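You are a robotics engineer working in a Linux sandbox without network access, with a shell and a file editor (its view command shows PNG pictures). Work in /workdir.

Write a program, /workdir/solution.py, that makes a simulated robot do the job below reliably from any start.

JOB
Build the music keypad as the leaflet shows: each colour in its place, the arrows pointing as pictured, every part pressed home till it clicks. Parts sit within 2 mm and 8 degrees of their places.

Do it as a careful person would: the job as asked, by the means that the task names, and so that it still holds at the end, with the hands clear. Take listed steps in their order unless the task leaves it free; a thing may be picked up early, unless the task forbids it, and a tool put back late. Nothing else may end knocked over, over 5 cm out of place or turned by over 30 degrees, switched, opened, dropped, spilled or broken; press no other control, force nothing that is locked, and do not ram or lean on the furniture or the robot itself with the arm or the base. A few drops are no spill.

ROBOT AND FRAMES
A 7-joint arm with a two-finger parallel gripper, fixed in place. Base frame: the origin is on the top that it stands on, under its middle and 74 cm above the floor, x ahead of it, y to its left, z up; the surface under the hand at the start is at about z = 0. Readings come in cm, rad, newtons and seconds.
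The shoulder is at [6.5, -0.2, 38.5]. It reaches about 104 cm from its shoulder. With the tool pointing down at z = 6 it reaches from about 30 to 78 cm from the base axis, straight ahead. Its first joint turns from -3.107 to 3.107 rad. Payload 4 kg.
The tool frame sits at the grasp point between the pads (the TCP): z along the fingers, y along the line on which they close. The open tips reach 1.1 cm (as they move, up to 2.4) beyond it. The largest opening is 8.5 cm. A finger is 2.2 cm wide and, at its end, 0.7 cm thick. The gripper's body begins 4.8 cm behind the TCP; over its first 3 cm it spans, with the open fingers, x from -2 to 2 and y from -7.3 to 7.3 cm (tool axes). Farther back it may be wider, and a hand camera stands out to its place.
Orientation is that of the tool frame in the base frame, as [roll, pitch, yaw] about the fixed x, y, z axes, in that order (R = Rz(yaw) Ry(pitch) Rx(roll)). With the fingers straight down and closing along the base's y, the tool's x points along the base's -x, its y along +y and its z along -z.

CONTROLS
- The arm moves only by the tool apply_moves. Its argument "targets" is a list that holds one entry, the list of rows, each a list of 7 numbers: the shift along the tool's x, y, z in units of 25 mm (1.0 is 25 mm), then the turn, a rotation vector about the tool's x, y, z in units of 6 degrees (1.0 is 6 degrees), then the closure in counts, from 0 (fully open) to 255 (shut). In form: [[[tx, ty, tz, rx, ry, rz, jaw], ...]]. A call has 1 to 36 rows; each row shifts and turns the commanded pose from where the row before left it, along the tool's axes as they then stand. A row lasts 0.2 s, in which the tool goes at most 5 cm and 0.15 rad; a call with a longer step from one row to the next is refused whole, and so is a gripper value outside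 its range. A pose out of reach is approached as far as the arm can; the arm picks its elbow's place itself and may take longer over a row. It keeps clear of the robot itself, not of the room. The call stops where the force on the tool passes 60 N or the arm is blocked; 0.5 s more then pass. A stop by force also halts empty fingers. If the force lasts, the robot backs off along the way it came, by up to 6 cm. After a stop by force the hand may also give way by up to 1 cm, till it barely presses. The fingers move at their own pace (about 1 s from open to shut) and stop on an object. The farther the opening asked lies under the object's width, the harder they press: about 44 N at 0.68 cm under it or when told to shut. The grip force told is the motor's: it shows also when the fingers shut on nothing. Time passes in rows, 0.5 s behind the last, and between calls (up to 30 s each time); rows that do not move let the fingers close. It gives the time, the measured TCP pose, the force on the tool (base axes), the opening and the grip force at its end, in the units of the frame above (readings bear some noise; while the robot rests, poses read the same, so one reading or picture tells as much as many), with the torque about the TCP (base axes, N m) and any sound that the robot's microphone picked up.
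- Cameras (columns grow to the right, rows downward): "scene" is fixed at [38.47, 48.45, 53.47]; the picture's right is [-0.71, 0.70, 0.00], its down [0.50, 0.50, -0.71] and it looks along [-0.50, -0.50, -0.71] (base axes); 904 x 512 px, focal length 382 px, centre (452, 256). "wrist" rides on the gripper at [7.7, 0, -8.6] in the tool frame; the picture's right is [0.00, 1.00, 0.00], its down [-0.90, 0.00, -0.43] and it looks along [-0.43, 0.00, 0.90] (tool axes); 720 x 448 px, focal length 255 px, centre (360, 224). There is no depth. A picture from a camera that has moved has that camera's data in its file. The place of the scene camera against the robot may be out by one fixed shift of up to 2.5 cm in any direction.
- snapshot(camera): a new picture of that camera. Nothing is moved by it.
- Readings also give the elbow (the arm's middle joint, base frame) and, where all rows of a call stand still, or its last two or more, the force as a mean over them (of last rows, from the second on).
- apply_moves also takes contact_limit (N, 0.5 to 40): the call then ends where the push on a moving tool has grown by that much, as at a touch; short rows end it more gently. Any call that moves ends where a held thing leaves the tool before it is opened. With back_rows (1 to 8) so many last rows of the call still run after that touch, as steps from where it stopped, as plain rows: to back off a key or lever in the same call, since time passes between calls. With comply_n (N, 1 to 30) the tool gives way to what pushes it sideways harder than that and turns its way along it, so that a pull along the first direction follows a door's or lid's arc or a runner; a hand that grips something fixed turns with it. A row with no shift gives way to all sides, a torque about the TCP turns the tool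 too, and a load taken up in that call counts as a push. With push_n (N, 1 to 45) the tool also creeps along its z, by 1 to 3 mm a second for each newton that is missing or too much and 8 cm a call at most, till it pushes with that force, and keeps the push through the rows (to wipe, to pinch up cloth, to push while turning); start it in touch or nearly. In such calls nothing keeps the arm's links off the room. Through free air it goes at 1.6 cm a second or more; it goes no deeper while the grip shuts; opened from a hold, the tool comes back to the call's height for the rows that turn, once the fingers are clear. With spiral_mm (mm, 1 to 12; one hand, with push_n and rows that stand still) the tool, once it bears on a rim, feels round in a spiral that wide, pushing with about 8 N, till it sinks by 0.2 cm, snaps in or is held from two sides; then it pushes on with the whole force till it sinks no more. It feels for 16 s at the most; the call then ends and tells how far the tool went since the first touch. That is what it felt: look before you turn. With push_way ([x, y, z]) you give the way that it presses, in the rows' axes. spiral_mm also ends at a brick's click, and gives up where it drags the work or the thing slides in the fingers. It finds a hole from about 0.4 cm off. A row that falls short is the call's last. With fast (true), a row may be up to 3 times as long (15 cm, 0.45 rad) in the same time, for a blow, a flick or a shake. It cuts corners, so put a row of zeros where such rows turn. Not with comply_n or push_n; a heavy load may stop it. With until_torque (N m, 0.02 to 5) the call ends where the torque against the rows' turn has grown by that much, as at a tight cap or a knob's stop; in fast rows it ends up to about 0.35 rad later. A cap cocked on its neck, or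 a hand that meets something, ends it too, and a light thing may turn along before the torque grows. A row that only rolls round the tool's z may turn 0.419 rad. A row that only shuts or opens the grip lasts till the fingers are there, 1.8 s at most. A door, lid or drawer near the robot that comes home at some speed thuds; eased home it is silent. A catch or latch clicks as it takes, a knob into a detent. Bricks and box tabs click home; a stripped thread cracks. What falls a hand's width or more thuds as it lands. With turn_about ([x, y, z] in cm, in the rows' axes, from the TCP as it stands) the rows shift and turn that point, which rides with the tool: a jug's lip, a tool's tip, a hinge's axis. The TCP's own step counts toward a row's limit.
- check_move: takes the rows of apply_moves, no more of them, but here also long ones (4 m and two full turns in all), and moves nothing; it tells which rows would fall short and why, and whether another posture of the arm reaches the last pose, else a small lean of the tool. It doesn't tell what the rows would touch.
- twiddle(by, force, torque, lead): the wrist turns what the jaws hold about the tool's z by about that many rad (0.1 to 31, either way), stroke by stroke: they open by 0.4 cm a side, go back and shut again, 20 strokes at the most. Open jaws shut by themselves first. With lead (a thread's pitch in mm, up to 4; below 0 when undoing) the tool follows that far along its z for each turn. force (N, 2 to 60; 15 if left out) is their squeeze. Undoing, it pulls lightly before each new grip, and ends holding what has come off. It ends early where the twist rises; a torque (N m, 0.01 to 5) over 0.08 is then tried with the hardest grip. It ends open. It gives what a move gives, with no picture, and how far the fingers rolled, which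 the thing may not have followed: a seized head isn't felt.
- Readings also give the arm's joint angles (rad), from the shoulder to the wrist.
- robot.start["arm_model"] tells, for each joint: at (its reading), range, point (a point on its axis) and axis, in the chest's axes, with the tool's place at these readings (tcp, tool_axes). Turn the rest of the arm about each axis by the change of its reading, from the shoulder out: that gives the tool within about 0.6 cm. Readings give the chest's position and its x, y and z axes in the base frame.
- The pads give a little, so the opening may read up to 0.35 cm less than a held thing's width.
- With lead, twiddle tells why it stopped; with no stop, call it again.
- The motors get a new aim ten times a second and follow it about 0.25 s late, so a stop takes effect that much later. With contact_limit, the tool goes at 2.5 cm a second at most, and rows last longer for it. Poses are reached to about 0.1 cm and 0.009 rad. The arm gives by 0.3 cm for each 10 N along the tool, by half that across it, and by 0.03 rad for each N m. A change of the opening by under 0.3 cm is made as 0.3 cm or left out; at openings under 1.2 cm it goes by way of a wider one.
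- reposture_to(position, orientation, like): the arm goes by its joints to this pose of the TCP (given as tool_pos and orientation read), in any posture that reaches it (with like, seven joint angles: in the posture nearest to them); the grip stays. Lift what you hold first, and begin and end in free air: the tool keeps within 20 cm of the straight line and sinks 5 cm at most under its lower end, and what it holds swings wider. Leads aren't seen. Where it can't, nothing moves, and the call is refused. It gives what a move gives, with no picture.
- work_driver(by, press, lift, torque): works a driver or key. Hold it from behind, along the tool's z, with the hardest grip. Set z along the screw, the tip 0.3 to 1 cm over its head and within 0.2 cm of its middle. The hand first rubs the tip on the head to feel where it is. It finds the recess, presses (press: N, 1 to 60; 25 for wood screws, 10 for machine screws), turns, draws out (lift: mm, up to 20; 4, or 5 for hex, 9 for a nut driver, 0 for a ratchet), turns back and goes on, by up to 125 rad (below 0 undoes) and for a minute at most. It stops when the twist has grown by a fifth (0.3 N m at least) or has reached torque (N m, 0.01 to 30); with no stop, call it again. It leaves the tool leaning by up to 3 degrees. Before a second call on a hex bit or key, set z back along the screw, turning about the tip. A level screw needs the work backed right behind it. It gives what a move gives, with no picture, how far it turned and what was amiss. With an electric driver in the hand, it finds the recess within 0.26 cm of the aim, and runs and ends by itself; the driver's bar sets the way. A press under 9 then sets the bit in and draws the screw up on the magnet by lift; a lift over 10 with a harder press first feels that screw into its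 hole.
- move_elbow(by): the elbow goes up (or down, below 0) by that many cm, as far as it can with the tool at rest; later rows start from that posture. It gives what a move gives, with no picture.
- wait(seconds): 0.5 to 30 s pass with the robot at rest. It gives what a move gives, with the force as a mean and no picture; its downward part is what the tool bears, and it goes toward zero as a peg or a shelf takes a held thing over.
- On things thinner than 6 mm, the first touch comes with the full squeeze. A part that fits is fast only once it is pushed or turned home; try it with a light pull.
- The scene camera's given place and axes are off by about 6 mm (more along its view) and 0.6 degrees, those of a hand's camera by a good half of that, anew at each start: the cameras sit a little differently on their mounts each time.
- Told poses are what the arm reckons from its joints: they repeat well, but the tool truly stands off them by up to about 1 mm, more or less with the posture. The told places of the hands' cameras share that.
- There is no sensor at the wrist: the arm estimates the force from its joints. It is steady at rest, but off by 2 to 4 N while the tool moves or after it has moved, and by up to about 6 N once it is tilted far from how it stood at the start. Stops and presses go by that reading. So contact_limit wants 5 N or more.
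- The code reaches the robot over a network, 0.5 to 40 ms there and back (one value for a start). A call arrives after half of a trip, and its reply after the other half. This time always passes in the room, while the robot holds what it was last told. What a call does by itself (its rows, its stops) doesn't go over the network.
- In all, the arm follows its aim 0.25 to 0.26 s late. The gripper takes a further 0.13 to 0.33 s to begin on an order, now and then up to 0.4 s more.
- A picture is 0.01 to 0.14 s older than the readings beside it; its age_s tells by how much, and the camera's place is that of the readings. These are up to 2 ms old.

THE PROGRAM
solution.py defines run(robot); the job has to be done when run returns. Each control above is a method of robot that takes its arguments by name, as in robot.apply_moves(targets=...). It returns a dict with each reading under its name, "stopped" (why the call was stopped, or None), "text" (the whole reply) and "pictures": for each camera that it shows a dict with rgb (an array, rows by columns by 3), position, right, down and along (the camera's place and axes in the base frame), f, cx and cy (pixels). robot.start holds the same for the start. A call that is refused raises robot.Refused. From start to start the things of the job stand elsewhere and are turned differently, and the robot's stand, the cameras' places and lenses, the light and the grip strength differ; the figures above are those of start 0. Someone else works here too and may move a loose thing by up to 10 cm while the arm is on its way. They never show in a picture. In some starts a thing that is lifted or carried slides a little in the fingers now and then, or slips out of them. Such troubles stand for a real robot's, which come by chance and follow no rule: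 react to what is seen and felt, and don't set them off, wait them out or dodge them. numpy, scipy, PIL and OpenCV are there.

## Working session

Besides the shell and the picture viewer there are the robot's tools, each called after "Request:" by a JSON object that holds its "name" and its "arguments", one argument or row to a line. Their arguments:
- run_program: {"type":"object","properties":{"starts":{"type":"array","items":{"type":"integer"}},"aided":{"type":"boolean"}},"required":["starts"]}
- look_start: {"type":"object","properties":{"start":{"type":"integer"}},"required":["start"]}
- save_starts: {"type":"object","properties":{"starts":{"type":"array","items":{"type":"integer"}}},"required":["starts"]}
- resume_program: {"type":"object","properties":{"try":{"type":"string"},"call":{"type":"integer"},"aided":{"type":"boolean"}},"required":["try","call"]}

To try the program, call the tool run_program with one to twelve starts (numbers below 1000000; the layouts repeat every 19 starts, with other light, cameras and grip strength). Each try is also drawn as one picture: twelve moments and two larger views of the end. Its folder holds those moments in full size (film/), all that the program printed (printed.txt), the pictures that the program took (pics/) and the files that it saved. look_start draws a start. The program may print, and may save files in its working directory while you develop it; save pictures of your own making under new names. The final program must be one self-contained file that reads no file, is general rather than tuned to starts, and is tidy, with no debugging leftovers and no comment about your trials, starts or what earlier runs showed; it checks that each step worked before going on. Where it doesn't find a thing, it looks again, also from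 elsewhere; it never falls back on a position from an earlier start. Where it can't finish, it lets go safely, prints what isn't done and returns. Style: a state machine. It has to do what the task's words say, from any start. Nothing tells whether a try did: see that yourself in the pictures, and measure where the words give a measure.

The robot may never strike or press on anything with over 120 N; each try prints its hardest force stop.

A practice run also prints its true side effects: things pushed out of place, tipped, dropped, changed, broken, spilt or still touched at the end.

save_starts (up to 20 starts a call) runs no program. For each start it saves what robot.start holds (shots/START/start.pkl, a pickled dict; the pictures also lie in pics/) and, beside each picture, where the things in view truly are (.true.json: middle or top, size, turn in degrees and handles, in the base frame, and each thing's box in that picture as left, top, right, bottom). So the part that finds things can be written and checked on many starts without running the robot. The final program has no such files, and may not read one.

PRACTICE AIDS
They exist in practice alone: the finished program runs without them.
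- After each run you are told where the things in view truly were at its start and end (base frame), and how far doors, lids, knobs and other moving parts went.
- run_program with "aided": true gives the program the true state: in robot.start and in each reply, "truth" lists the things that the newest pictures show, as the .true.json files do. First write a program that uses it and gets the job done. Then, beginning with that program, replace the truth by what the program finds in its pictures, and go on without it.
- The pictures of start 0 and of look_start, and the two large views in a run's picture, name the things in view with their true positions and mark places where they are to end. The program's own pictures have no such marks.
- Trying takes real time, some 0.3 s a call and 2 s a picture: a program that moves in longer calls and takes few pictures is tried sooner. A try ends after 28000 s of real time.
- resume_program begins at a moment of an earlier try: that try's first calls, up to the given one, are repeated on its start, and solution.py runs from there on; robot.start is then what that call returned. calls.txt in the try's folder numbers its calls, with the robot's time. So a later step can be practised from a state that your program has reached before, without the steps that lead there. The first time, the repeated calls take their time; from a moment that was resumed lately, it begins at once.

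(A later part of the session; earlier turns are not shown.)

```bash
cd /workdir && cat src/i_job.py
```

```text
# ------------------------------------------------------------------------- the state machine

SURVEY_HEIGHT, SURVEY_RADIUS = 35.0, 36.0   # above the leaflet and short of the wall
# Looks at the case for calibration: roll, how far ahead of the fingers it lies, distance.
CALIBRATION_LOOKS = ((2, 6, 7), (2, 1, 12), (0.7, 7, 8), (-0.7, 2, 7), (-2, 7, 13), (-2, 2, 7))
FULL_PRESS = 50.0                           # newtons
SURE = 0.45                                 # from this match on, a pose is believed
MAX_TROUBLES = 24                           # for each part
DEGENERATE = (ValueError, ArithmeticError, cv2.error)   # from a view that allows no fit


class Job(Bench):
    """Each state is a method that returns the next state; any trouble leads to recover.

    survey -> find_case -> calibrate -> next_part
    next_part -> seek -> choose -> grasp -> carry -> insert -> verify [-> press] -> next_part
    grasp -> leave_case -> carry        (with a part that lay on the case)
    carry -> set_down -> seek           (to right a part or to turn it)
    next_part -> inspect                (when all parts are home)
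    """

    def __init__(self, robot):
        super().__init__(robot)
        self.plan = None
        self.views = []                 # the close views of the part
        self.vague = False              # the part's pose is known only roughly
        self.loose = False              # the part did not go home under the fingers
        self.troubles = self.misses = self.slides = self.inspections = 0

    def run(self):
        state = self.survey
        while state:
            try:
                state = state()
            except (Trouble, self.robot.Refused, *DEGENERATE) as trouble:
                print(f'{state.__name__}: {trouble}')
                self.troubles += 1
                state = None if state == self.give_up else self.recover
            if state and self.troubles > MAX_TROUBLES + 2 * self.arm.holding():
                state = self.give_up
        missing = [part.name for part in self.parts if not part.home]
        print('Not fitted: ' + ', '.join(missing) if missing else 'The keypad is built.')

    def survey(self):
        """Looks over the table from high up, for the leaflet and the loose things."""
        def overview(toward, roll):
            arm.travel(from_polar([toward, SURVEY_RADIUS, SURVEY_HEIGHT, roll, 0, 0]), self.room)
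            self.overviews.append(self.picture())

        arm, self.overviews, self.wood = self.arm, [], None
        toward, radius = to_polar(arm.pose)[:2]
        side = 1 if arm.reply['joint angles'][6] > 0 else -1
        inward = (SURVEY_RADIUS - radius) * np.array([np.cos(toward), np.sin(toward)])
        arm.set_jaws(0)
        arm.straight(shift(z=SURVEY_HEIGHT - arm.pose[2, 3]) @ arm.aim, 4)
        arm.straight(shift(*inward) @ arm.aim, 4)
        arm.unfold([toward, SURVEY_RADIUS, SURVEY_HEIGHT, 1.9 * side, 0, 0])
        for roll in (1.9 * side, 0, -1.9 * side):
            overview(toward, roll)
        self.wood = table_colour(self.overviews)
        for view in self.overviews:
            view.sort_colours(self.wood)
        votes, leaflet = find_leaflet(self.overviews)
        for enough, elsewhere in ((28, 0.0), (24, 1.0), (22, -1.0)):
            if votes > enough:
                break
            toward = np.clip(bearing(place(leaflet)), -1.6, 1.6) if votes > 6 else elsewhere
            overview(toward, -1.6 * side)
            overview(toward, 1.6 * side)
            side = -side
            votes, leaflet = find_leaflet(self.overviews)
        if votes < 15:
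            self.troubles += 5
            raise Trouble('the leaflet is not in sight')
        self.set_room(leaflet, WIDE_MARGIN)
        for way in (-side, side):
            with contextlib.suppress(Trouble):
                overview(bearing(apply(leaflet, WORK_MIDDLE)) + 0.3 * way, 1.6 * way)
        for view in self.overviews:
            self.note_spots(view)
        self.places = table_places(leaflet, self.overviews)
        return self.find_case

    def find_case(self):
        self.troubles += 1
        self.relocate_case()
        del self.overviews[:-2]
        if not self.calibrated:
            return self.calibrate
        return self.next_part if self.held is None else self.carry

    def calibrate(self):
        """Finds the camera's true place on the hand, by looking at the case from all round."""
        side = 1 if to_polar(self.arm.aim)[3] > 0 else -1
        views, poses = [], []
        for roll, ahead, distance in CALIBRATION_LOOKS:
            middle = apply(self.case, CASE_TOP * UP)
            view = self.look_at(middle, ahead, (distance, distance + 4, distance + 9), side * roll)
            pose = self.case_in(view)
            if pose is not None:
                self.case = pose
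                views.append(view)
                poses.append(pose)
        if len(views) < 4:
            raise Trouble('the case was lost from sight')
        mount, case, errors = solve_mount(views, poses)
        if max(errors) > 0.15:
            raise Trouble('the views of the case do not agree')
        self.mount, self.case, self.calibrated = mount, case, True
        for view in self.overviews:
            view.set_mount(mount)
        self.measure_leaflet(views + self.overviews)
        self.overviews.clear()
        return self.next_part

    def next_part(self):
        part = next((part for part in self.parts if not part.home), None)
        if part is not self.part:
            self.part, self.failed, self.loose = part, [], False
            self.troubles = self.moves = self.slides = 0
            self.arm.clicked = False
        return self.seek if part else self.inspect

    def seek(self):
        """Goes through the spots of the part's colour, and looks around if none of them is it."""
        def promise(spot):
            if near is None:
                return spot.score - 0.3 * self.on_case(spot.point)
            return spot.score - 0.04 * norm(spot.point - near)

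        def untried(least):
            return [spot for spot in self.spots if spot.colour == part.colour and spot.score > least
                    and all(norm(spot.point - point) > 1.5 for point in tried)]

        part = self.part
        near = None if part.pose is None else place(part.pose)
        search, tried, best = None, [], (0, None, [])
        for looks in itertools.count():
            least = 0.6 if looks < 2 and near is None else 0.08 if looks else 0.3
            while best[0] < SURE and untried(least):
                tried.append(max(untried(least), key=promise).point)
                best = max(best, self.measure(tried[-1]), key=lambda found: found[0])
            search = search or self.look_around(tried[0] if tried else near)
            if best[0] >= SURE or next(search, None) is None:
                break
        if best[0] < 0.25:
            self.troubles += 4
            raise Trouble(f'the {part.name} is not in sight')
        self.vague, part.pose, self.views = best[0] < SURE, best[1], best[2]
        return self.choose

    def choose(self):
        """Plans to fit the part at once or, where that cannot be done, to set it down better."""
        part = self.part
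        raised = part.lowest(part.pose) > 0.35
        if self.on_case(place(part.pose), 3) and not any(
                self.track_case(view, [(part.shape, part.pose)]) for view in self.views):
            self.relocate_case()
        if self.in_seat(part, part.pose) and not (self.loose or self.vague):
            part.home = part.clicked
            return self.next_part if part.home else self.press
        if raised and part.clicked:
            self.relocate_case()
            raise Trouble(f'the {part.name} has clicked but is not seen in its seat')
        if apply(inverse(self.leaflet), place(part.pose))[1] > FOOT - 4:
            self.measure_leaflet(self.views)
        planner, spot = self.planner(), self.free_spot()
        self.plan = None
        if not self.vague:
            cost, self.plan = planner.fitting(part, part.pose, self.case)
            if raised or self.plan is None or (cost > 4.5 and not self.moves):
                self.plan = planner.moving(part, part.pose, self.case, spot) or self.plan
        self.plan = self.plan or planner.clearing(part, part.pose, spot)
        return self.grasp

    def grasp(self):
        """Takes the part after a last look at it, and checks the opening before and after."""
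        arm, part, plan = self.arm, self.part, self.plan
        arm.set_jaws(plan.opening)
        self.go(backed_off(plan.pick(part.pose)))
        view = self.look()
        if not plan.rough:
            pose = settle(part, part.pose, [*self.views, view], self.keypad())
            if support(part.shape, pose, view, self.keypad()) < max(0.3, 0.4 - self.troubles / 50):
                if self.troubles % 2:   # every other time, from another side
                    self.failed.append(plan.pick(part.pose))
                raise Trouble(f'the {part.name} is no longer where it was')
            part.pose = pose
        pick = plan.pick(part.pose)
        off_case = (self.on_case(place(part.pose), 0.5)
                    and self.track_case(view, [(part.shape, part.pose)]))
        self.failed.append(pick)        # till it has worked
        arm.straight(pick @ shift(z=-2.2))
        if not arm.straight(pick, 0.5, contact_limit=TOUCH + 1) and apart(arm.pose, pick)[0] > 0.2:
            raise Trouble('the fingers met something')
        arm.move_jaws(0)
        give = 0.06 if part.kind is SWITCH else 0.25
        least = part.kind.width - give if plan.release is None else 0.7
        if not least < arm.width < plan.opening - 0.3:
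            self.let_go()
            raise Trouble(f'the {part.name} was not gripped well')
        self.failed.pop()
        self.held, self.hold_width = inverse(arm.pose) @ part.pose @ plan.turned, arm.width
        if not plan.rough:              # the pads square and centre the part
            self.held[:3, :3], self.held[1, 3] = inverse(plan.grip)[:3, :3], 0
        self.spots = self.neighbours()
        self.misses, self.loose, part.clicked, arm.clicked = 0, False, False, False
        free = shift(z=1) @ arm.aim
        arm.follow([free, *line(free, backed_off(free), 2.0)])
        self.check_hold()
        return self.leave_case if off_case else self.carry

    def leave_case(self):
        """Checks that the case has not come along with a part that was taken off it."""
        part, view = self.part, self.look()
        stayed = self.track_case(view, [(part.shape, view.tool @ self.held)])
        if stayed or self.case_in(view) is not None:
            return self.carry
        self.failed.append(self.plan.pick(part.pose))
        self.touch_down(self.plan.pick(part.pose), 0, TOUCH + 5)
        self.let_go()
        self.spots.append(Spot(part.colour, apply(part.pose, part.middle()), 1.0))
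        raise Trouble(f'the case came along with the {part.name}')

    def carry(self):
        """Carries the held part to where it is to be fitted or set down."""
        if self.plan.release is not None:
            self.go(hovering(self.plan.release))
            return self.set_down
        self.go(hovering(self.part.seat(self.case) @ inverse(self.held)))
        return self.insert

    def insert(self):
        """Measures the case once more, and pushes the held part into its seat."""
        def height():
            return arm.pose[2, 3] - goal[2, 3]

        arm, part = self.arm, self.part
        self.check_hold()
        view = self.look()
        if not self.track_case(view, [(part.shape, view.tool @ self.held)]):
            return self.find_case
        if self.has_slid(view):
            self.slides += 1
            if self.slides % 3:         # every third time the touch decides
                raise Trouble(f'the {part.name} slid in the fingers')
        goal = part.seat(self.case) @ inverse(self.held)
        arm.straight(shift(z=part.kind.entry + 0.4) @ goal, 1.0)
        self.check_hold()
        self.touch_down(goal, 0.6)
        self.check_hold()
        if not arm.clicked and height() > part.kind.entered:
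            arm.feel_round()
        if height() < 0.7:
            arm.bear_down(14 if part.kind is SWITCH else 24)
        if arm.clicked or -0.4 < height() < part.kind.entered + 0.07 * self.misses:
            part.pose = part.seat(self.case)
            self.let_go()
            return self.verify
        self.misses += 1
        arm.unload()
        self.lift()
        if self.misses > 1:
            raise Trouble(f'the {part.name} does not go in')
        return self.insert

    def verify(self):
        """Checks in a picture that the part is in its seat, the right way round."""
        part = self.part
        part.clicked |= self.arm.clicked
        self.arm.move_jaws(3.0)
        view = self.look()
        if not self.track_case(view, [(part.shape, part.seat(self.case))]):
            return self.find_case
        if not self.seen_in_seat(part, view):
            raise Trouble(f'the {part.name} is not seen in its seat')
        part.home = part.clicked
        return self.next_part if part.home else self.press

    def press(self):
        """Presses a part that is in its seat home with the shut fingers, till it clicks."""
        def cost(pose):
            turning = apart(pose, arm.aim)[1]
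            return planner.effort(pose, hovering(pose)) + 6 * lean(pose) + 0.3 * turning

        arm, part, planner = self.arm, self.part, self.planner()
        top = part.seat(self.case) @ shift(z=2 * part.middle()[2] - part.kind.grip)
        goal = min((top @ grip for grip in fitting_grips(part.kind)), key=cost)
        arm.set_jaws(0)
        self.go(hovering(goal))
        arm.move_jaws(0)
        arm.straight(shift(z=0.7) @ goal, 1.0)
        self.touch_down(goal, 0.8)
        arm.bear_down(FULL_PRESS)
        height = arm.pose[2, 3] - goal[2, 3]
        arm.unload()
        self.lift()
        if not arm.clicked:
            self.misses += 1
            self.loose = height > 0.2 or self.misses > 1
            raise Trouble(f'the {part.name} did not click')
        return self.verify

    def set_down(self):
        """Sets the held part down on the table, to take it anew."""
        arm, part, release = self.arm, self.part, self.plan.release
        arm.straight(shift(z=1.2) @ release)
        self.check_hold()
        self.touch_down(release, 0.8)
        part.pose = arm.pose @ self.held
        self.let_go()
        self.spots.append(Spot(part.colour, apply(part.pose, part.middle()), 1.0))
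        self.moves += 1
        if self.moves > 8:
            raise Trouble(f'the {part.name} is still not ready to be fitted')
        return self.seek

    def recover(self):
        """Draws back after a step that did not work, and finds where to go on."""
        arm, part = self.arm, self.part
        arm.reset_aim()
        if not self.places:
            return self.survey
        if self.held is None and arm.pose[2, 3] < TRAVEL_HEIGHT - 0.3:
            arm.straight(backed_off(arm.aim))
        self.lift()
        if self.held is not None:
            if arm.holding():
                return self.put_aside
            part.pose, self.held = arm.pose @ self.held, None
            part.clicked = arm.clicked
            self.spots = [spot for spot in self.spots if spot.colour != part.colour]
        return self.next_part if self.calibrated else self.find_case

    def put_aside(self):
        """Plans to set the held part down as it is."""
        self.plan.release = self.planner().putting(
            self.part, inverse(self.held), self.arm.pose @ self.held, self.free_spot())
        return self.carry

    def inspect(self):
        """Looks over the finished keypad; a part that two views miss is sought again."""
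        doubted = [part for part in self.parts if part.kind is not SWITCH]
        for roll in (0.8, -0.8):
            view = self.look_at(apply(self.case, CASE_TOP * UP), 4, (9, 13, 18), roll)
            if not self.track_case(view, []):
                self.relocate_case()
                raise Trouble('the keypad was not where it had been')
            doubted = [part for part in doubted if not self.seen_in_seat(part, view)]
            if not doubted:
                return None
        self.inspections += 1
        for part in doubted:
            part.home = False
        return self.next_part if self.inspections < 3 else None

    def give_up(self):
        """Lowers what is still held till it touches, lets go and lifts the hand clear."""
        arm = self.arm
        arm.reset_aim()
        if self.held is not None and arm.holding():
            self.touch_down(shift(z=-self.part.lowest(arm.aim @ self.held)) @ arm.aim, 0.5)
            self.let_go()
        self.lift()
        return None


def run(robot):
    Job(robot).run()
```

```bash
cd /workdir && cat src/a_frames.py src/b_room.py
```

```text
"""Builds the music keypad: four switches, four caps and the knob, in the leaflet's order.

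The program is a state machine (class Job).  It surveys the table with the wrist camera,
calibrates that camera on the case, and then finds, grips, fits, presses and checks one part
after the other.  Lengths are in cm, angles in rad, and poses are 4 x 4 matrices.
"""
import contextlib
import functools
import itertools
from dataclasses import dataclass, replace

import cv2
import numpy as np
from scipy import ndimage
from scipy.optimize import least_squares
from scipy.spatial.transform import Rotation


class Trouble(Exception):
    """A step did not work."""


class NoView(Trouble):
    """The camera cannot be brought to where it sees a point."""


# ------------------------------------------------------------------------------------ frames

UP = np.array([0.0, 0.0, 1.0])
CIRCLE = np.array([(np.cos(angle), np.sin(angle)) for angle in np.arange(20) * np.pi / 10])
SQUARE = np.array([(1.0, -1), (1, 1), (-1, 1), (-1, -1)])
ROW_TURN = 0.14                         # the largest turn in one row of a move


def shift(x=0.0, y=0.0, z=0.0):
    pose = np.eye(4)
    pose[:3, 3] = x, y, z
    return pose


def turn(x=0.0, y=0.0, z=0.0):
    """The turn by a rotation vector."""
    pose = np.eye(4)
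    pose[:3, :3] = cv2.Rodrigues(np.array([x, y, z], float))[0]
    return pose


def flat_pose(x, y, yaw):
    return shift(x, y) @ turn(z=yaw)


def inverse(pose):
    return np.linalg.inv(pose)


def apply(pose, points):
    return np.asarray(points, float) @ pose[:3, :3].T + pose[:3, 3]


def place(pose):
    return pose[:3, 3]


def rotvec(pose):
    return Rotation.from_matrix(pose[:3, :3]).as_rotvec()


def heading(pose):
    return np.arctan2(pose[1, 0], pose[0, 0])


def tilt(pose):
    """How far a pose's z is from pointing up."""
    return np.arccos(np.clip(pose[2, 2], -1, 1))


def lean(pose):
    """How far a pose's z is from pointing down."""
    return np.pi - tilt(pose)


def norm(vectors):
    return np.linalg.norm(vectors, axis=-1)


def unit(vectors):
    return vectors / np.maximum(norm(vectors), 1e-9)[..., None]


def wrap(angle):
    return (angle + np.pi) % (2 * np.pi) - np.pi


def apart(one, other):
    """The distance and the angle between two poses."""
    return norm(place(one) - place(other)), norm(rotvec(inverse(one) @ other))


def ring(outline, size, height, at=(0, 0)):
    return np.c_[outline * size + at, np.full(len(outline), height)]


def level_grid(xs, ys, height):
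    return np.dstack([*np.meshgrid(xs, ys, indexing='ij'), np.full((len(xs), len(ys)), height)])


def line(start, goal, step):
    """Poses on the straight way from start (left out) to goal, one for each row of a move."""
    way, spin = place(goal) - place(start), rotvec(inverse(start) @ goal)
    count = int(max(1, np.ceil(norm(way) / step), np.ceil(norm(spin) / ROW_TURN)))
    return [shift(*way * t) @ start @ turn(*spin * t) for t in np.arange(1, count + 1) / count]


# ---------------------------------------------------------------------- the arm and the room

DOWN = turn(x=np.pi)
BASE_AXIS = np.array([6.0, 0.0])
SHOULDER = np.array([0.5, 38.5])        # out from the base axis, height
UPPER_ARM, FOREARM, HAND_LENGTH = 42.1, 31.4, 31.0
SPAN = (25.3, 72.9)                     # usable distances from the shoulder to the wrist
MAX_ROLL = 2.6                          # usable roll of the hand against the arm's plane
MAX_BEND = 1.97                         # usable bend of the wrist
MAX_BEARING = 2.2
TRAVEL_HEIGHT = 7.5
JAW_WIDTHS = (0.0, 0.44, 1.13, 1.84, 2.53, 3.24, 4.53, 6.51, 8.51)
JAW_COUNTS = (255, 240, 220, 200, 180, 160, 120, 60, 0)
PAD_HALF = 1.1
# The wrist camera's pose in the tool frame, as the robot tells it.
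TOLD_MOUNT = shift(7.646, -0.145, -8.511) @ turn(y=-0.4437) @ turn(z=np.pi / 2)


def tip_reach(width):
    """How far the finger tips stand beyond the TCP."""
    return np.interp(width, (0.0, 2.0, 3.0, 5.0, 8.5), (2.42, 2.42, 2.34, 2.1, 1.07))


@functools.cache
def pad_balls(width):
    """Balls (x, y, z, radius) that fill the finger pads, out to their corners."""
    tip, half = tip_reach(width), width / 2
    balls = [(x, half + 0.35, tip - back, 0.35)
             for back in (0.35, 1.0, 1.8, 2.6, 3.4) for x in (-0.75, 0, 0.75)]
    balls += [(x, half + y, tip, 0) for x in (-PAD_HALF, 0, PAD_HALF) for y in (0, 0.7)]
    return np.vstack([balls, np.multiply(balls, (1, -1, 1, 1))])


@functools.cache
def hand_balls(width):
    """Balls that fill the whole hand: pads, their backings, links, body, wrist and camera."""
    tip, half = tip_reach(width), width / 2
    backing = [(x, half + 1.0, tip - back, 0.38)
               for back in (0.8, 1.5, 2.3, 3.1) for x in (-0.45, 0.45)]
    backing += [(x, half + 1.2, tip - 0.45, 0) for x in (-0.75, 0, 0.75)]
    balls = [*pad_balls(width), *backing, *np.multiply(backing, (1, -1, 1, 1))]
    joint, knuckle = (half + 2.55, tip - 5.1), (5.4 + 0.16 * width, -6.5 - 0.26 * width)
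    links = [(half + 0.9, tip - 4.0), *np.linspace(joint, knuckle, 4), (4.0, -8.6)]
    balls += [(x, side * y, z, 0.75) for y, z in links for side in (-1, 1) for x in (-0.9, 0.9)]
    balls += [(0, 0, z, 4.3) for z in (-10.5, -13)]
    balls += [(0, 0, z, 4.8) for z in range(-16, -32, -3)]
    balls += [(x, y, z, 0.9) for x in (7.0, 9.6) for y in (-1, 1) for z in (-8.8, -11.3)]
    balls += [(6.3, y, -15.5, 2.0) for y in (-3, 0, 3)]
    balls += [(-5.0, y, z, 1.3) for y in (-1.1, 1.1) for z in (-9.4, -12)]
    return np.array(balls)


def bearing(point):
    return np.arctan2(point[1] - BASE_AXIS[1], point[0] - BASE_AXIS[0])


def to_polar(pose):
    """A tool pose as: bearing and radius of the wrist, height of the TCP, roll, lean (two)."""
    wrist = place(pose) - HAND_LENGTH * pose[:3, 2]
    local = turn(z=-bearing(wrist)) @ pose
    axis = np.cross((0, 0, -1), local[:3, 2])
    slant = axis / np.sinc(np.arctan2(norm(axis), -local[2, 2]) / np.pi)
    return np.array([bearing(wrist), norm(wrist[:2] - BASE_AXIS), pose[2, 3],
                     heading(turn(*-slant) @ local), *slant[:2]])


def from_polar(polar):
    toward, radius, height, roll, lean_x, lean_y = polar
    pose = turn(z=toward) @ turn(lean_x, lean_y) @ turn(z=roll) @ DOWN
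    wrist = BASE_AXIS + radius * np.array([np.cos(toward), np.sin(toward)])
    return shift(*(wrist + HAND_LENGTH * pose[:2, 2]), height) @ pose


def wrist_span(poses):
    wrist = poses[..., :3, 3] - HAND_LENGTH * poses[..., :3, 2]
    return np.hypot(norm(wrist[..., :2] - BASE_AXIS) - SHOULDER[0], wrist[..., 2] - SHOULDER[1])


def strain(pose):
    """How awkward a tool pose is for the arm; infinite where it is out of reach."""
    span, (toward, radius, _, roll, _, _) = wrist_span(pose), to_polar(pose)
    if not SPAN[0] <= span <= SPAN[1] or abs(roll) > MAX_ROLL or abs(toward) > MAX_BEARING:
        return np.inf
    rise = pose[2, 3] - HAND_LENGTH * pose[2, 2] - SHOULDER[1]
    pitch = np.arctan2(radius - SHOULDER[0], rise) + np.arccos(
        (FOREARM ** 2 + span ** 2 - UPPER_ARM ** 2) / (2 * FOREARM * span))
    bent, aside, along = (turn(y=-pitch) @ turn(z=-toward) @ pose)[:3, 2]   # against the forearm
    twist = abs(roll) + 0.85 * np.arctan2(abs(aside), abs(bent) + 0.15)
    if along < np.cos(MAX_BEND) or twist > MAX_ROLL + 0.2:
        return np.inf
    return 0.1 * abs(roll) + 3 * max(0, twist - 2.1) + 0.3 * max(0, 28 - span, span - 70)


@dataclass
class Block:
    """An obstacle: a box, grown by a radius."""
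    pose: np.ndarray
    half: tuple
    radius: float

    def distance(self, points):
        out = abs((points - place(self.pose)) @ self.pose[:3, :3]) - self.half
        return norm(np.maximum(out, 0)) + np.minimum(out.max(-1), 0) - self.radius


TABLE = Block(shift(z=-50), (300, 300, 50), 0.05)
PLATE = Block(shift(1, 4.5, 8), (11, 16.5, 2), 0.6)
STAND = [PLATE,
         Block(shift(z=3), (7, 7, 1), 3.0),                 # pedestal
         Block(shift(-5.5, 17, 70), (0, 0, 60), 4.0),       # pole
         Block(shift(6, 0, 26), (0, 0, 16), 5.5)]           # the arm's column


def clearance(blocks, poses, balls):
    """The least gap between the blocks and the hand's balls, over one or more tool poses."""
    poses = np.reshape(poses, (-1, 4, 4))
    centres = balls[:, :3] @ poses[:, :3, :3].transpose(0, 2, 1) + poses[:, None, :3, 3]
    return min((block.distance(centres) - balls[:, 3]).min() for block in blocks)


def backed_off(pose):
    """The pose drawn back along the fingers to the height at which the hand may travel."""
    return pose @ shift(z=-max(0, TRAVEL_HEIGHT - pose[2, 3]) / max(0.5, -pose[2, 2]))


def sweep(corners, step):
    """Tool poses on the way through some polar poses."""
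    poses = []
    for one, other in zip(corners, corners[1:]):
        way = other - one
        sway = norm(way[4:])
        length = norm([way[0] * (max(one[1], other[1]) + 10), way[1], way[2]]) + HAND_LENGTH * sway
        count = int(np.ceil(max(length / step, (abs(way[0] + way[3]) + sway) / ROW_TURN) - 1e-6))
        poses += [from_polar(one + way * (k + 1) / count) for k in range(count)]
    return poses


def detours(start, goal):
    """Ways from one polar pose to another, the plainest first."""
    def varied(polar, height, radius=None):
        return np.r_[polar[0], radius or polar[1], max(polar[2], height), polar[3:]]

    yield [start, goal]
    for height in (12, 18, 26, 34, 42):
        yield [start, varied(start, height), varied(goal, height), goal]
        for radius in (45, 36, 58) + (29,) * (height < 20):
            first, last = varied(start, height, radius), varied(goal, height, radius)
            yield [start, first, last, goal]
            yield [start, varied(start, height), first, last, varied(goal, height), goal]


class Arm:
    """The robot's controls, with the commanded pose and the last readings."""

    def __init__(self, robot):
        self.robot = robot
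        self.jaw = 0.0
        self.clicked = False            # whether a click has been heard
        self.read(robot.start)
        self.reset_aim()

    def read(self, reply):
        self.reply = reply
        self.pose = shift(*reply['tool_pos'])
        self.pose[:3, :3] = Rotation.from_euler('xyz', reply['orientation']).as_matrix()
        self.width = reply['grip_width']
        self.force = np.array(reply['contact_force'])
        self.listen(reply)

    def listen(self, reply):
        heard = ' '.join(text for text in reply['text'].splitlines() if 'heard' in text)
        self.clicked |= 'snap' in heard or 'click' in heard

    def holding(self):
        return self.jaw > 250 and self.width > 0.7

    def rows(self, start, poses):
        steps = [inverse(one) @ other for one, other in zip([start, *poses], poses)]
        return [[*(place(step) / 2.5).tolist(), *(rotvec(step) / np.radians(6)).tolist(), self.jaw]
                for step in steps]

    def follow(self, poses, pressing=False, **options):
        """Moves through the poses.  Tells whether the move ran to its end."""
        for first in range(0, len(poses), 36):
            batch = poses[first:first + 36]
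            self.read(self.robot.apply_moves(targets=[self.rows(self.aim, batch)], **options))
            if self.reply['stopped'] or 'out of reach' in self.reply['text']:
                self.reset_aim()
                return False
            moved = apart(self.aim, batch[-1])[0] > 0.2
            self.aim = batch[-1]
            if moved and not pressing:
                self.correct_aim()
        return True

    def reset_aim(self):
        self.aim, self.samples = self.pose, 1

    def correct_aim(self):
        """Averages out the scatter of single moves in what is known of the commanded pose."""
        self.samples = min(self.samples + 1, 5)
        error = inverse(self.aim) @ self.pose
        share = 1 / self.samples
        self.aim = self.aim @ shift(*place(error) * share) @ turn(*rotvec(error) * share)

    def straight(self, goal, step=2.0, **options):
        return self.follow(line(self.aim, goal, step), **options)

    def feel_round(self):
        """Bears down lightly and feels in a small spiral for the way in."""
        self.reset_aim()
        down = (-self.pose[2, :3]).tolist()
        self.follow([self.aim] * 2, pressing=True, push_n=10, spiral_mm=3, push_way=down)
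        self.reset_aim()

    def bear_down(self, force):
        """Presses down in steps, till a click or till that force."""
        for _ in range(12):
            if self.force[2] > (8 if self.clicked else force - 4):
                break
            if not self.follow([shift(z=-0.35) @ self.aim] * 2, pressing=True):
                break

    def unload(self):
        self.follow([shift(z=0.02) @ self.pose] * 2, pressing=True)

    def set_jaws(self, width):
        """The opening for the next rows."""
        self.jaw = float(np.interp(width, JAW_WIDTHS, JAW_COUNTS))

    def move_jaws(self, width):
        self.set_jaws(width)
        self.follow([self.aim] * 3)

    def route(self, goal, blocks):
        """Poses on a free way to the goal, or None."""
        asked = np.interp(-self.jaw, np.negative(JAW_COUNTS), JAW_WIDTHS)
        balls = hand_balls(max(self.width, asked))
        first, last = backed_off(self.aim), backed_off(goal)
        start, end = to_polar(first), to_polar(last)
        wrist_joint = self.reply['joint angles'][6]
        if abs(start[3]) > 2.4 and abs(wrist_joint) > 1.5:
            start[3] = wrist_joint + wrap(start[3] - wrist_joint)
        least = min(0, clearance(blocks, [first, last], balls) - 0.05)
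        ends = wrist_span(np.array([first, last]))
        low, high = min(SPAN[0], *ends) - 0.3, max(SPAN[1], *ends) + 0.2
        for corners in detours(start, end):
            poses = np.array([first, *sweep(corners, 2.0)])
            spans = wrist_span(poses)
            in_reach = low < spans.min() and spans.max() < high
            if in_reach and clearance(blocks, poses, balls) >= least:
                lift = line(self.aim, first, 2.0) if first[2, 3] > self.aim[2, 3] else []
                sink = line(last, goal, 2.0) if last[2, 3] > goal[2, 3] else []
                return lift + sweep(corners, 4.0) + sink
        return None

    def travel(self, goal, blocks):
        poses = self.route(goal, blocks)
        if poses is None:
            raise Trouble('no free way')
        if not self.follow(poses + [goal]) or apart(self.pose, goal)[0] > 0.5:
            self.reset_aim()
            raise Trouble('the arm did not get there')
        self.raise_elbow()

    def unfold(self, polar):
        """Goes to a high pose by the joints, into the plain posture with the elbow up."""
        goal = from_polar(polar)
        self.read(self.robot.reposture_to(
            position=place(goal).tolist(),
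            orientation=Rotation.from_matrix(goal[:3, :3]).as_euler('xyz').tolist(),
            like=[float(polar[0]), 0.2, 0.0, 1.8, 0.0, 1.1, float(polar[3])]))
        self.reset_aim()

    def twisted(self):
        return abs(wrap(self.reply['joint angles'][4])) > 2.0

    def untwist(self, toward, blocks):
        """Turns a flipped wrist back, at a high pose where it is stretched and hardly swings."""
        polar = [toward, 27, 22, np.clip(to_polar(self.aim)[3], -MAX_ROLL, MAX_ROLL), 0, -0.4]
        self.follow(self.route(from_polar(polar), blocks) or [])
        if self.pose[2, 3] > 15:
            self.unfold(polar)

    def raise_elbow(self):
        """Brings an elbow that has swung out back over the arm."""
        polar = to_polar(self.pose)
        elbow = np.array(self.reply['elbow'][:2]) - BASE_AXIS
        aside = abs(elbow @ (-np.sin(polar[0]), np.cos(polar[0])))
        if aside > 12 and abs(polar[3]) < 2.2 and self.pose[2, 3] > TRAVEL_HEIGHT - 0.5:
            self.read(self.robot.move_elbow(by=30))
```

```bash
cd /workdir && cat src/c_view.py src/d_find.py
```

```text
# ---------------------------------------------------------------------------------- pictures

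WOOD = np.float32([143, 113, 77])       # the table's colour in white light
# Colours by how they differ from the wood: hue (degrees), its tolerance, the least strength.
HUES = {'red': (15, 23, 0.35), 'pink': (62, 24, 0.24), 'blue': (120, 22, 0.6),
        'teal': (159, 15, 0.4), 'green': (203, 29, 0.3), 'yellow': (-86, 22, 0.3),
        'orange': (-37, 27, 0.24), 'grey': (120, 32, 0.14)}


def chroma(rgb):
    logs = np.log(rgb + 8)
    return logs[..., (0, 2)] - logs[..., 1:2]


def ramp(values, middle, width):
    return np.clip(0.5 + (values - middle) / width, 0, 1).astype(np.float32)


def blur(image, sigma):
    return cv2.GaussianBlur(image, (0, 0), sigma)


def grown(mask, margin):
    return cv2.dilate(mask, np.ones((2 * margin + 1,) * 2, np.uint8)).astype(np.float32)


class View:
    """A wrist picture with the camera's pose."""

    def __init__(self, picture, width):
        self.rgb = picture['rgb'].astype(np.float32)
        self.focal = picture['f']
        self.centre = np.array([picture['cx'], picture['cy']]) - 0.5
        self.told = shift(*picture['position'])
        axes = np.array([picture['right'], picture['down'], picture['along']]).T
        self.told[:3, :3] = Rotation.from_matrix(axes).as_matrix()
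        self.tool = self.told @ inverse(TOLD_MOUNT)
        self.width = width
        self.known = np.zeros(self.rgb.shape[:2], np.float32)   # where it shows known things
        self.set_mount(np.eye(4))

    def set_mount(self, mount):
        """Takes the correction from the camera's told pose to its true one."""
        self.camera = self.told @ mount
        self.eye = place(self.camera)

    def project(self, points):
        local = (np.asarray(points) - self.eye) @ self.camera[:3, :3]
        return local[..., :2] / np.maximum(local[..., 2:], 1e-3) * self.focal + self.centre

    def ground(self, pixels, height):
        """The points at that height which the pixels show."""
        rays = (pixels - self.centre) @ self.camera[:3, :2].T + self.focal * self.camera[:3, 2]
        return self.eye + rays * (height - self.eye[2]) / np.minimum(rays[..., 2:], -1e-3)

    def scale(self, point):
        """Pixels for each cm at that point."""
        return self.focal / max((point - self.eye) @ self.camera[:3, 2], 1e-3)

    def sample(self, image, pixels):
        """The image's values at an array of pixels; zero outside it."""
        grid = np.clip(pixels, -1e4, 1e4).astype(np.float32).reshape(len(pixels), -1, 2)
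        values = cv2.remap(image, grid, None, cv2.INTER_LINEAR)
        return values.reshape(pixels.shape[:-1] + image.shape[2:])

    def outline(self, points):
        """The mask of a convex solid."""
        corners = np.clip(self.project(points), -3000, 3000).round().astype(np.int32)
        mask = np.zeros(self.rgb.shape[:2], np.uint8)
        return cv2.fillConvexPoly(mask, cv2.convexHull(corners), 1)

    def mask_hand(self, margin):
        """Marks where the picture is free of the hand, with a margin in pixels."""
        tip, half = tip_reach(self.width), self.width / 2
        pad = [(PAD_HALF, y, z) for y in (half, half + 0.75) for z in (tip, tip - 3.8)]
        finger = [(1.4, half + 0.8, tip - 2.0), (1.4, half + 3.2, tip - 4.6), (1.4, 7.0, -7.0),
                  (2.0, half + 0.4, tip - 3.4), (2.0, 1.0, -7.0)]
        hand = np.zeros(self.rgb.shape[:2], np.uint8)
        hand[int(0.87 * len(hand)):] = 1
        for corners, side in itertools.product((pad, finger), (-1, 1)):
            solid = np.vstack([np.multiply(corners, (x, side, 1)) for x in (-1, 1)])
            hand |= self.outline(apply(self.tool, solid))
        self.free = 1 - grown(hand, margin)

    def mask_leaflet(self, leaflet):
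        """Marks where the picture shows the leaflet, whose paper is as grey as some parts."""
        pixels = np.dstack(np.indices(self.free.shape)[::-1])
        x, y, _ = apply(inverse(leaflet), self.ground(pixels, 0)).transpose(2, 0, 1)
        behind = (y > FOOT - 0.2) & (abs(x) < SHEET_HALF[0] + 1)
        self.known = grown(behind.astype(np.uint8), 1)

    def mask_keypad(self, case, seated):
        """Marks where the picture shows only the dark case and the parts seated in it."""
        plate = self.outline(apply(case, CASE.solids[0].high)) * self.free
        if plate.any():
            parts = sum(grown(self.outline(apply(seat, shape.corners)), 2)
                        for shape, seat in seated)
            lighter = self.light - np.median(self.light[plate > 0])
            bright = self.colour('grey') * ramp(lighter, 0.3, 0.2)
            body = grown(self.outline(apply(case, CASE.corners)), 2)
            self.known = np.minimum(1, np.where(body, 1 - bright, self.known) + parts)

    def sort_colours(self, wood):
        """Rates each pixel's likeness to each colour, against the table around it."""
        soft = blur(self.rgb, 0.7)
        woody = (norm(chroma(soft) - chroma(wood)) < 0.12) & (soft[..., 1] > 0.4 * wood[1])
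        weight = (woody * self.free)[..., None]
        small = cv2.resize(np.dstack([soft * weight, weight]), None, fx=0.125, fy=0.125,
                           interpolation=cv2.INTER_AREA)
        sums = blur(small, 3)
        table = (sums[..., :3] + 0.02 * wood) / (sums[..., 3:] + 0.02)
        even = soft / cv2.resize(table / WOOD, self.free.shape[::-1])
        tint = chroma(even) - chroma(WOOD)
        strength, hue = norm(tint), np.degrees(np.arctan2(tint[..., 1], tint[..., 0]))
        self.light = np.log((even + 8) / (WOOD + 8)).mean(-1)
        rated = {'wood': ramp(-strength, -0.14, 0.1)}
        for name, (middle, spread, least) in HUES.items():
            off = abs((hue - middle + 180) % 360 - 180)
            rated[name] = ramp(strength, least, 0.5 * least) * ramp(-off, -spread, 8)
        rated['dark'] = ramp(-self.light, 0.45, 0.3) * ramp(tint[..., 1] - tint[..., 0], 0.1, 0.15)
        rated['grey'] *= ramp(-strength, -0.6, 0.15) * ramp(self.light, -0.55, 0.3)
        self.ratings = {name: cv2.convertScaleAbs(rated[name], alpha=255) for name in rated}

    def colour(self, name):
        """Each pixel's likeness to that colour, from 0 to 1."""
        return self.ratings[name].astype(np.float32) / 255

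    def loose(self, name):
        """Each pixel's likeness to a loose part of that colour."""
        return self.colour(name) * (1 - self.known if name == 'grey' else 1)


def hidden(point, eye, blocks):
    """Whether one of the blocks stands between the eye and the point."""
    sight = np.linspace(point, eye, 60)
    return any((block.distance(sight) + block.radius).min() < 0.3 for block in blocks)


def table_colour(views):
    """The commonest colour of the surface around the robot's stand."""
    grid = level_grid(*(centre + np.arange(-42.0, 43) for centre in BASE_AXIS), 0)
    around = abs(norm(grid[..., :2] - BASE_AXIS) - 32) < 10
    colours = np.zeros((0, 3), np.float32)
    for view in views:
        pixels = view.project(grid)
        shown = (view.sample(view.free, pixels) > 0.9) & (norm((grid - view.eye)[..., :2]) < 40)
        colours = np.vstack([colours, view.sample(blur(view.rgb, 1.5), pixels)[around & shown]])
    if len(colours) < 50:
        raise Trouble('the table is not in sight')
    colours = colours[colours[:, 1] > 0.7 * np.median(colours[:, 1])]
    alike = norm(chroma(colours[::5, None]) - chroma(colours)) < 0.07
    return np.median(colours[alike[alike.sum(1).argmax()]], axis=0)


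# ---------------------------------------------------------------------------- finding things

SHEET = shift(y=-9.65) @ turn(x=np.radians(63))     # the printed sheet in the leaflet's frame
SHEET_HALF = (21, 14.85)
WIDE_MARGIN, SNUG_MARGIN = 1.5, 0.2                 # kept from it: on the way, and to take a part
FOOT = -9.4                                         # the y at which the wood is seen to end
SHEET_MARKS = {
    'pink': [(-16.5, 7.3), (-11.3, 12.7)], 'orange': [(-13.5, 6.7), (-15.3, 12.7)],
    'dark': [(-15, 19.5)], 'blue': [(-6.3, 20.6)], 'red': [(-3.7, 20.3)], 'teal': [(13.6, 20.6)],
    'yellow': [(3.7, 20.8)], 'green': [(6.3, 20.4)],
    'grey': [*itertools.product(range(-20, 21, 10), (1, 15)), (10, 6), (-4, 6), (-20, 8), (20, 8)]}
CASE_HALF, CASE_TOP = (6.2, 2.4), 1.7
SOCKETS = -4.1 + 1.905 * np.arange(4)
SHAFT, SHAFT_TOP = 4.4, 2.8
CAP_TOP, KNOB_TOP = 1.05, 1.6


def find_leaflet(views):
    """The votes for the leaflet's likeliest pose, by the colours on its sheet, and that pose."""
    marks = [(colour, apply(SHEET, (s, t, 0)))
             for colour, spots in SHEET_MARKS.items() for s, t in spots]
    marks += [('wood', np.array([x, y, 0])) for x in (-20, -10, 0, 10, 20) for y in (-11, -16)]
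    axis, pad = np.arange(-115.0, 116), 27
    votes = []
    for colour, point in marks:
        alike, seen = [], []
        for view in views:
            pixels = view.project(level_grid(axis, axis, point[2]))
            alike.append(view.sample(view.colour(colour) * view.free, pixels))
            seen.append(view.sample(view.free, pixels))
        if colour in ('grey', 'wood'):
            votes.append((1.3 * sum(alike) - sum(seen)) / np.maximum(sum(seen), 1))
        else:   # a small mark counts if any view shows it
            votes.append(4 * np.max(alike, 0) - np.max(seen, 0))
    best, size = (0, None), len(axis) - 2 * pad
    for yaw in np.radians(np.arange(0, 360, 2)):
        points = apply(turn(z=yaw), [point for _, point in marks])
        corners = (points[:, :2].round() + pad).astype(int)
        total = sum(vote[i:i + size, j:j + size] for vote, (i, j) in zip(votes, corners))
        i, j = np.unravel_index(total.argmax(), total.shape)
        if total[i, j] > best[0]:
            best = total[i, j], flat_pose(axis[i + pad], axis[j + pad], yaw)
    return best


def fit_leaflet(leaflet, views):
    """The leaflet's pose with its foot where the views show the wood end, or None."""
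    xs, ys = np.arange(-19.0, 20), np.arange(-80, 81) * 0.05
    strip = apply(leaflet, level_grid(xs, FOOT + ys, 0))
    steps, seen = 0, 0
    for view in views:
        pixels = view.project(strip)
        shown = ndimage.minimum_filter1d(view.sample(view.free, pixels), 17) > 0.9
        wood = view.sample(view.colour('wood'), pixels)
        steps, seen = steps - 10 * ndimage.gaussian_filter1d(wood, 4, order=1) * shown, seen + shown
    steps = steps / np.maximum(seen, 1)

    def along(foot):
        return steps[np.arange(len(xs)), np.searchsorted(ys + 0.025, foot[0] + foot[1] * xs)]

    feet = itertools.product(ys[abs(ys) < 2.5], np.arange(-35, 36) * 0.002)
    offset, slope = max(feet, key=lambda foot: along(foot).sum())
    if (along((offset, slope)) > 0.5).sum() < 20:
        return None
    return nudged(leaflet, np.r_[offset * leaflet[:3, 1], 0, 0, slope], place(SHEET))


def room_blocks(leaflet, margin):
    """The table, the stand, the leaflet with that margin before it, and the wall behind it."""
    width, height = np.add(SHEET_HALF, WIDE_MARGIN - margin)
    return [TABLE, *STAND,
            Block(leaflet @ SHEET @ shift(0, SHEET_HALF[1], -3), (width, height, 3), margin),
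            Block(leaflet @ shift(y=58), (300, 50, 300), 1.0)]


def on_table(leaflet, point):
    """Whether a point lies on the part of the table that is worked on."""
    x, y, _ = apply(inverse(leaflet), point)
    in_reach = norm(point[:2] - BASE_AXIS) < 99 and abs(bearing(point)) < MAX_BEARING
    under_plate = (abs(point - place(PLATE.pose)) < PLATE.half)[:2].all()
    return -45 < x < 52 and -64 < y < 0 and in_reach and not under_plate


def roughness(point, views):
    """How much light and shade the views show on the table around a point."""
    square = point + level_grid(*[np.linspace(-5.5, 5.5, 45)] * 2, 0)
    spreads = []
    for view in views:
        pixels = view.project(square)
        if view.sample(view.free, pixels).min() > 0.9 and not hidden(point, view.eye, STAND):
            spreads.append(np.ptp(view.sample(view.light, pixels)))
    return np.median(spreads) if spreads else 0.6


def table_places(leaflet, views):
    """Points of the table that are clear of the robot's stand, each with its roughness."""
    points = apply(leaflet, level_grid(range(-28, 38, 2), range(-50, -17, 2), 0)).reshape(-1, 3)
    return [(point, roughness(point, views)) for point in points
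            if min(block.distance(point + 8 * UP) for block in STAND) >= 12]


@dataclass
class Spot:
    """A patch of one colour that is about as large as a part."""
    colour: str
    point: np.ndarray
    score: float
    range: float = 99.0     # from how far it was seen


def find_spots(view, colour):
    """The patches of one colour; a lone one counts with all that is not wood around it."""
    def patches(likeness):
        return cv2.connectedComponentsWithStats((likeness * view.free > 0.5).astype(np.uint8))[1:]

    own = view.loose(colour)
    labels, boxes, centres = patches(own)
    foreign = np.maximum((1 - view.colour('wood')) * (1 - view.known), own)
    things, thing_boxes, thing_centres = patches(foreign)
    spots, taken = [], set()
    for label in np.argsort(-boxes[1:, 4])[:(boxes[1:, 4] >= 8).sum()] + 1:
        box, centre, share = boxes[label], centres[label], 1.0
        scale = view.scale(view.ground(centre, 0.9))
        thing = things[box[1], box[0] + (labels[box[1], box[0]:] == label).argmax()]
        if thing in taken:
            continue
        if thing_boxes[thing, 4] < 8 * scale ** 2:
            taken.add(thing)
            inside = things == thing
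            areas = {name: view.colour(name)[inside].sum() / scale ** 2 for name in HUES}
            areas['grey'] *= 0.2    # gloss makes any colour look grey
            mine, others = areas.pop(colour), max(areas.values())
            share = min(1, mine / max(0.12, 0.6 * others))
            if share == 1 and others < 1.2:
                box, centre = thing_boxes[thing], thing_centres[thing]
        area, length = box[4] / scale ** 2, box[2:4].max() / scale
        if 0.25 < area < 13 and length < 6:
            around = centre + CIRCLE * (0.5 * length + 0.7) * scale
            alone = view.sample(view.colour('wood'), around).mean()
            score = min(1, area / 1.8) * (0.3 + 0.7 * alone) * (0.5 + 0.5 * share)
            spots.append(Spot(colour, view.ground(centre, 0.9), score))
    return spots


def guess_case(view, in_sight):
    """The rough pose of the case, as a slab on bare wood, or None."""
    step = 0.25
    middle = view.ground(np.array([view.centre[0], 0.6 * view.centre[1]]), CASE_TOP)
    reach = min(70, 2 * view.eye[2])
    axis = np.arange(-reach, reach, step)
    pixels = view.project(level_grid(middle[0] + axis, middle[1] + axis, CASE_TOP))
    solid = view.sample((1 - 2 * view.colour('wood')) * view.free, pixels)
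    x, y, _ = level_grid(*[np.arange(-34, 35) * step] * 2, 0).transpose(2, 0, 1)
    best, yaws = np.zeros_like(solid), np.zeros_like(solid)
    for yaw in np.radians(np.arange(0, 180, 6)):
        along, across = x * np.cos(yaw) + y * np.sin(yaw), y * np.cos(yaw) - x * np.sin(yaw)
        out = np.maximum(abs(along) - CASE_HALF[0], abs(across) - CASE_HALF[1])
        slab, border = out < 0, (out > 0.3) & (out < 1.9)
        kernel = (slab / slab.sum() - border / border.sum()) / 2
        match = cv2.filter2D(solid, -1, kernel.astype(np.float32))
        yaws[match > best] = yaw
        best = np.maximum(best, match)
    peaks = np.argwhere((best > 0.55) & (best == ndimage.maximum_filter(best, 21)))
    for i, j in sorted(peaks, key=lambda peak: -best[tuple(peak)]):
        pose = flat_pose(middle[0] + axis[i], middle[1] + axis[j], yaws[i, j])
        if in_sight(view, apply(pose, CASE_TOP * UP)):
            return pose
    return None
```

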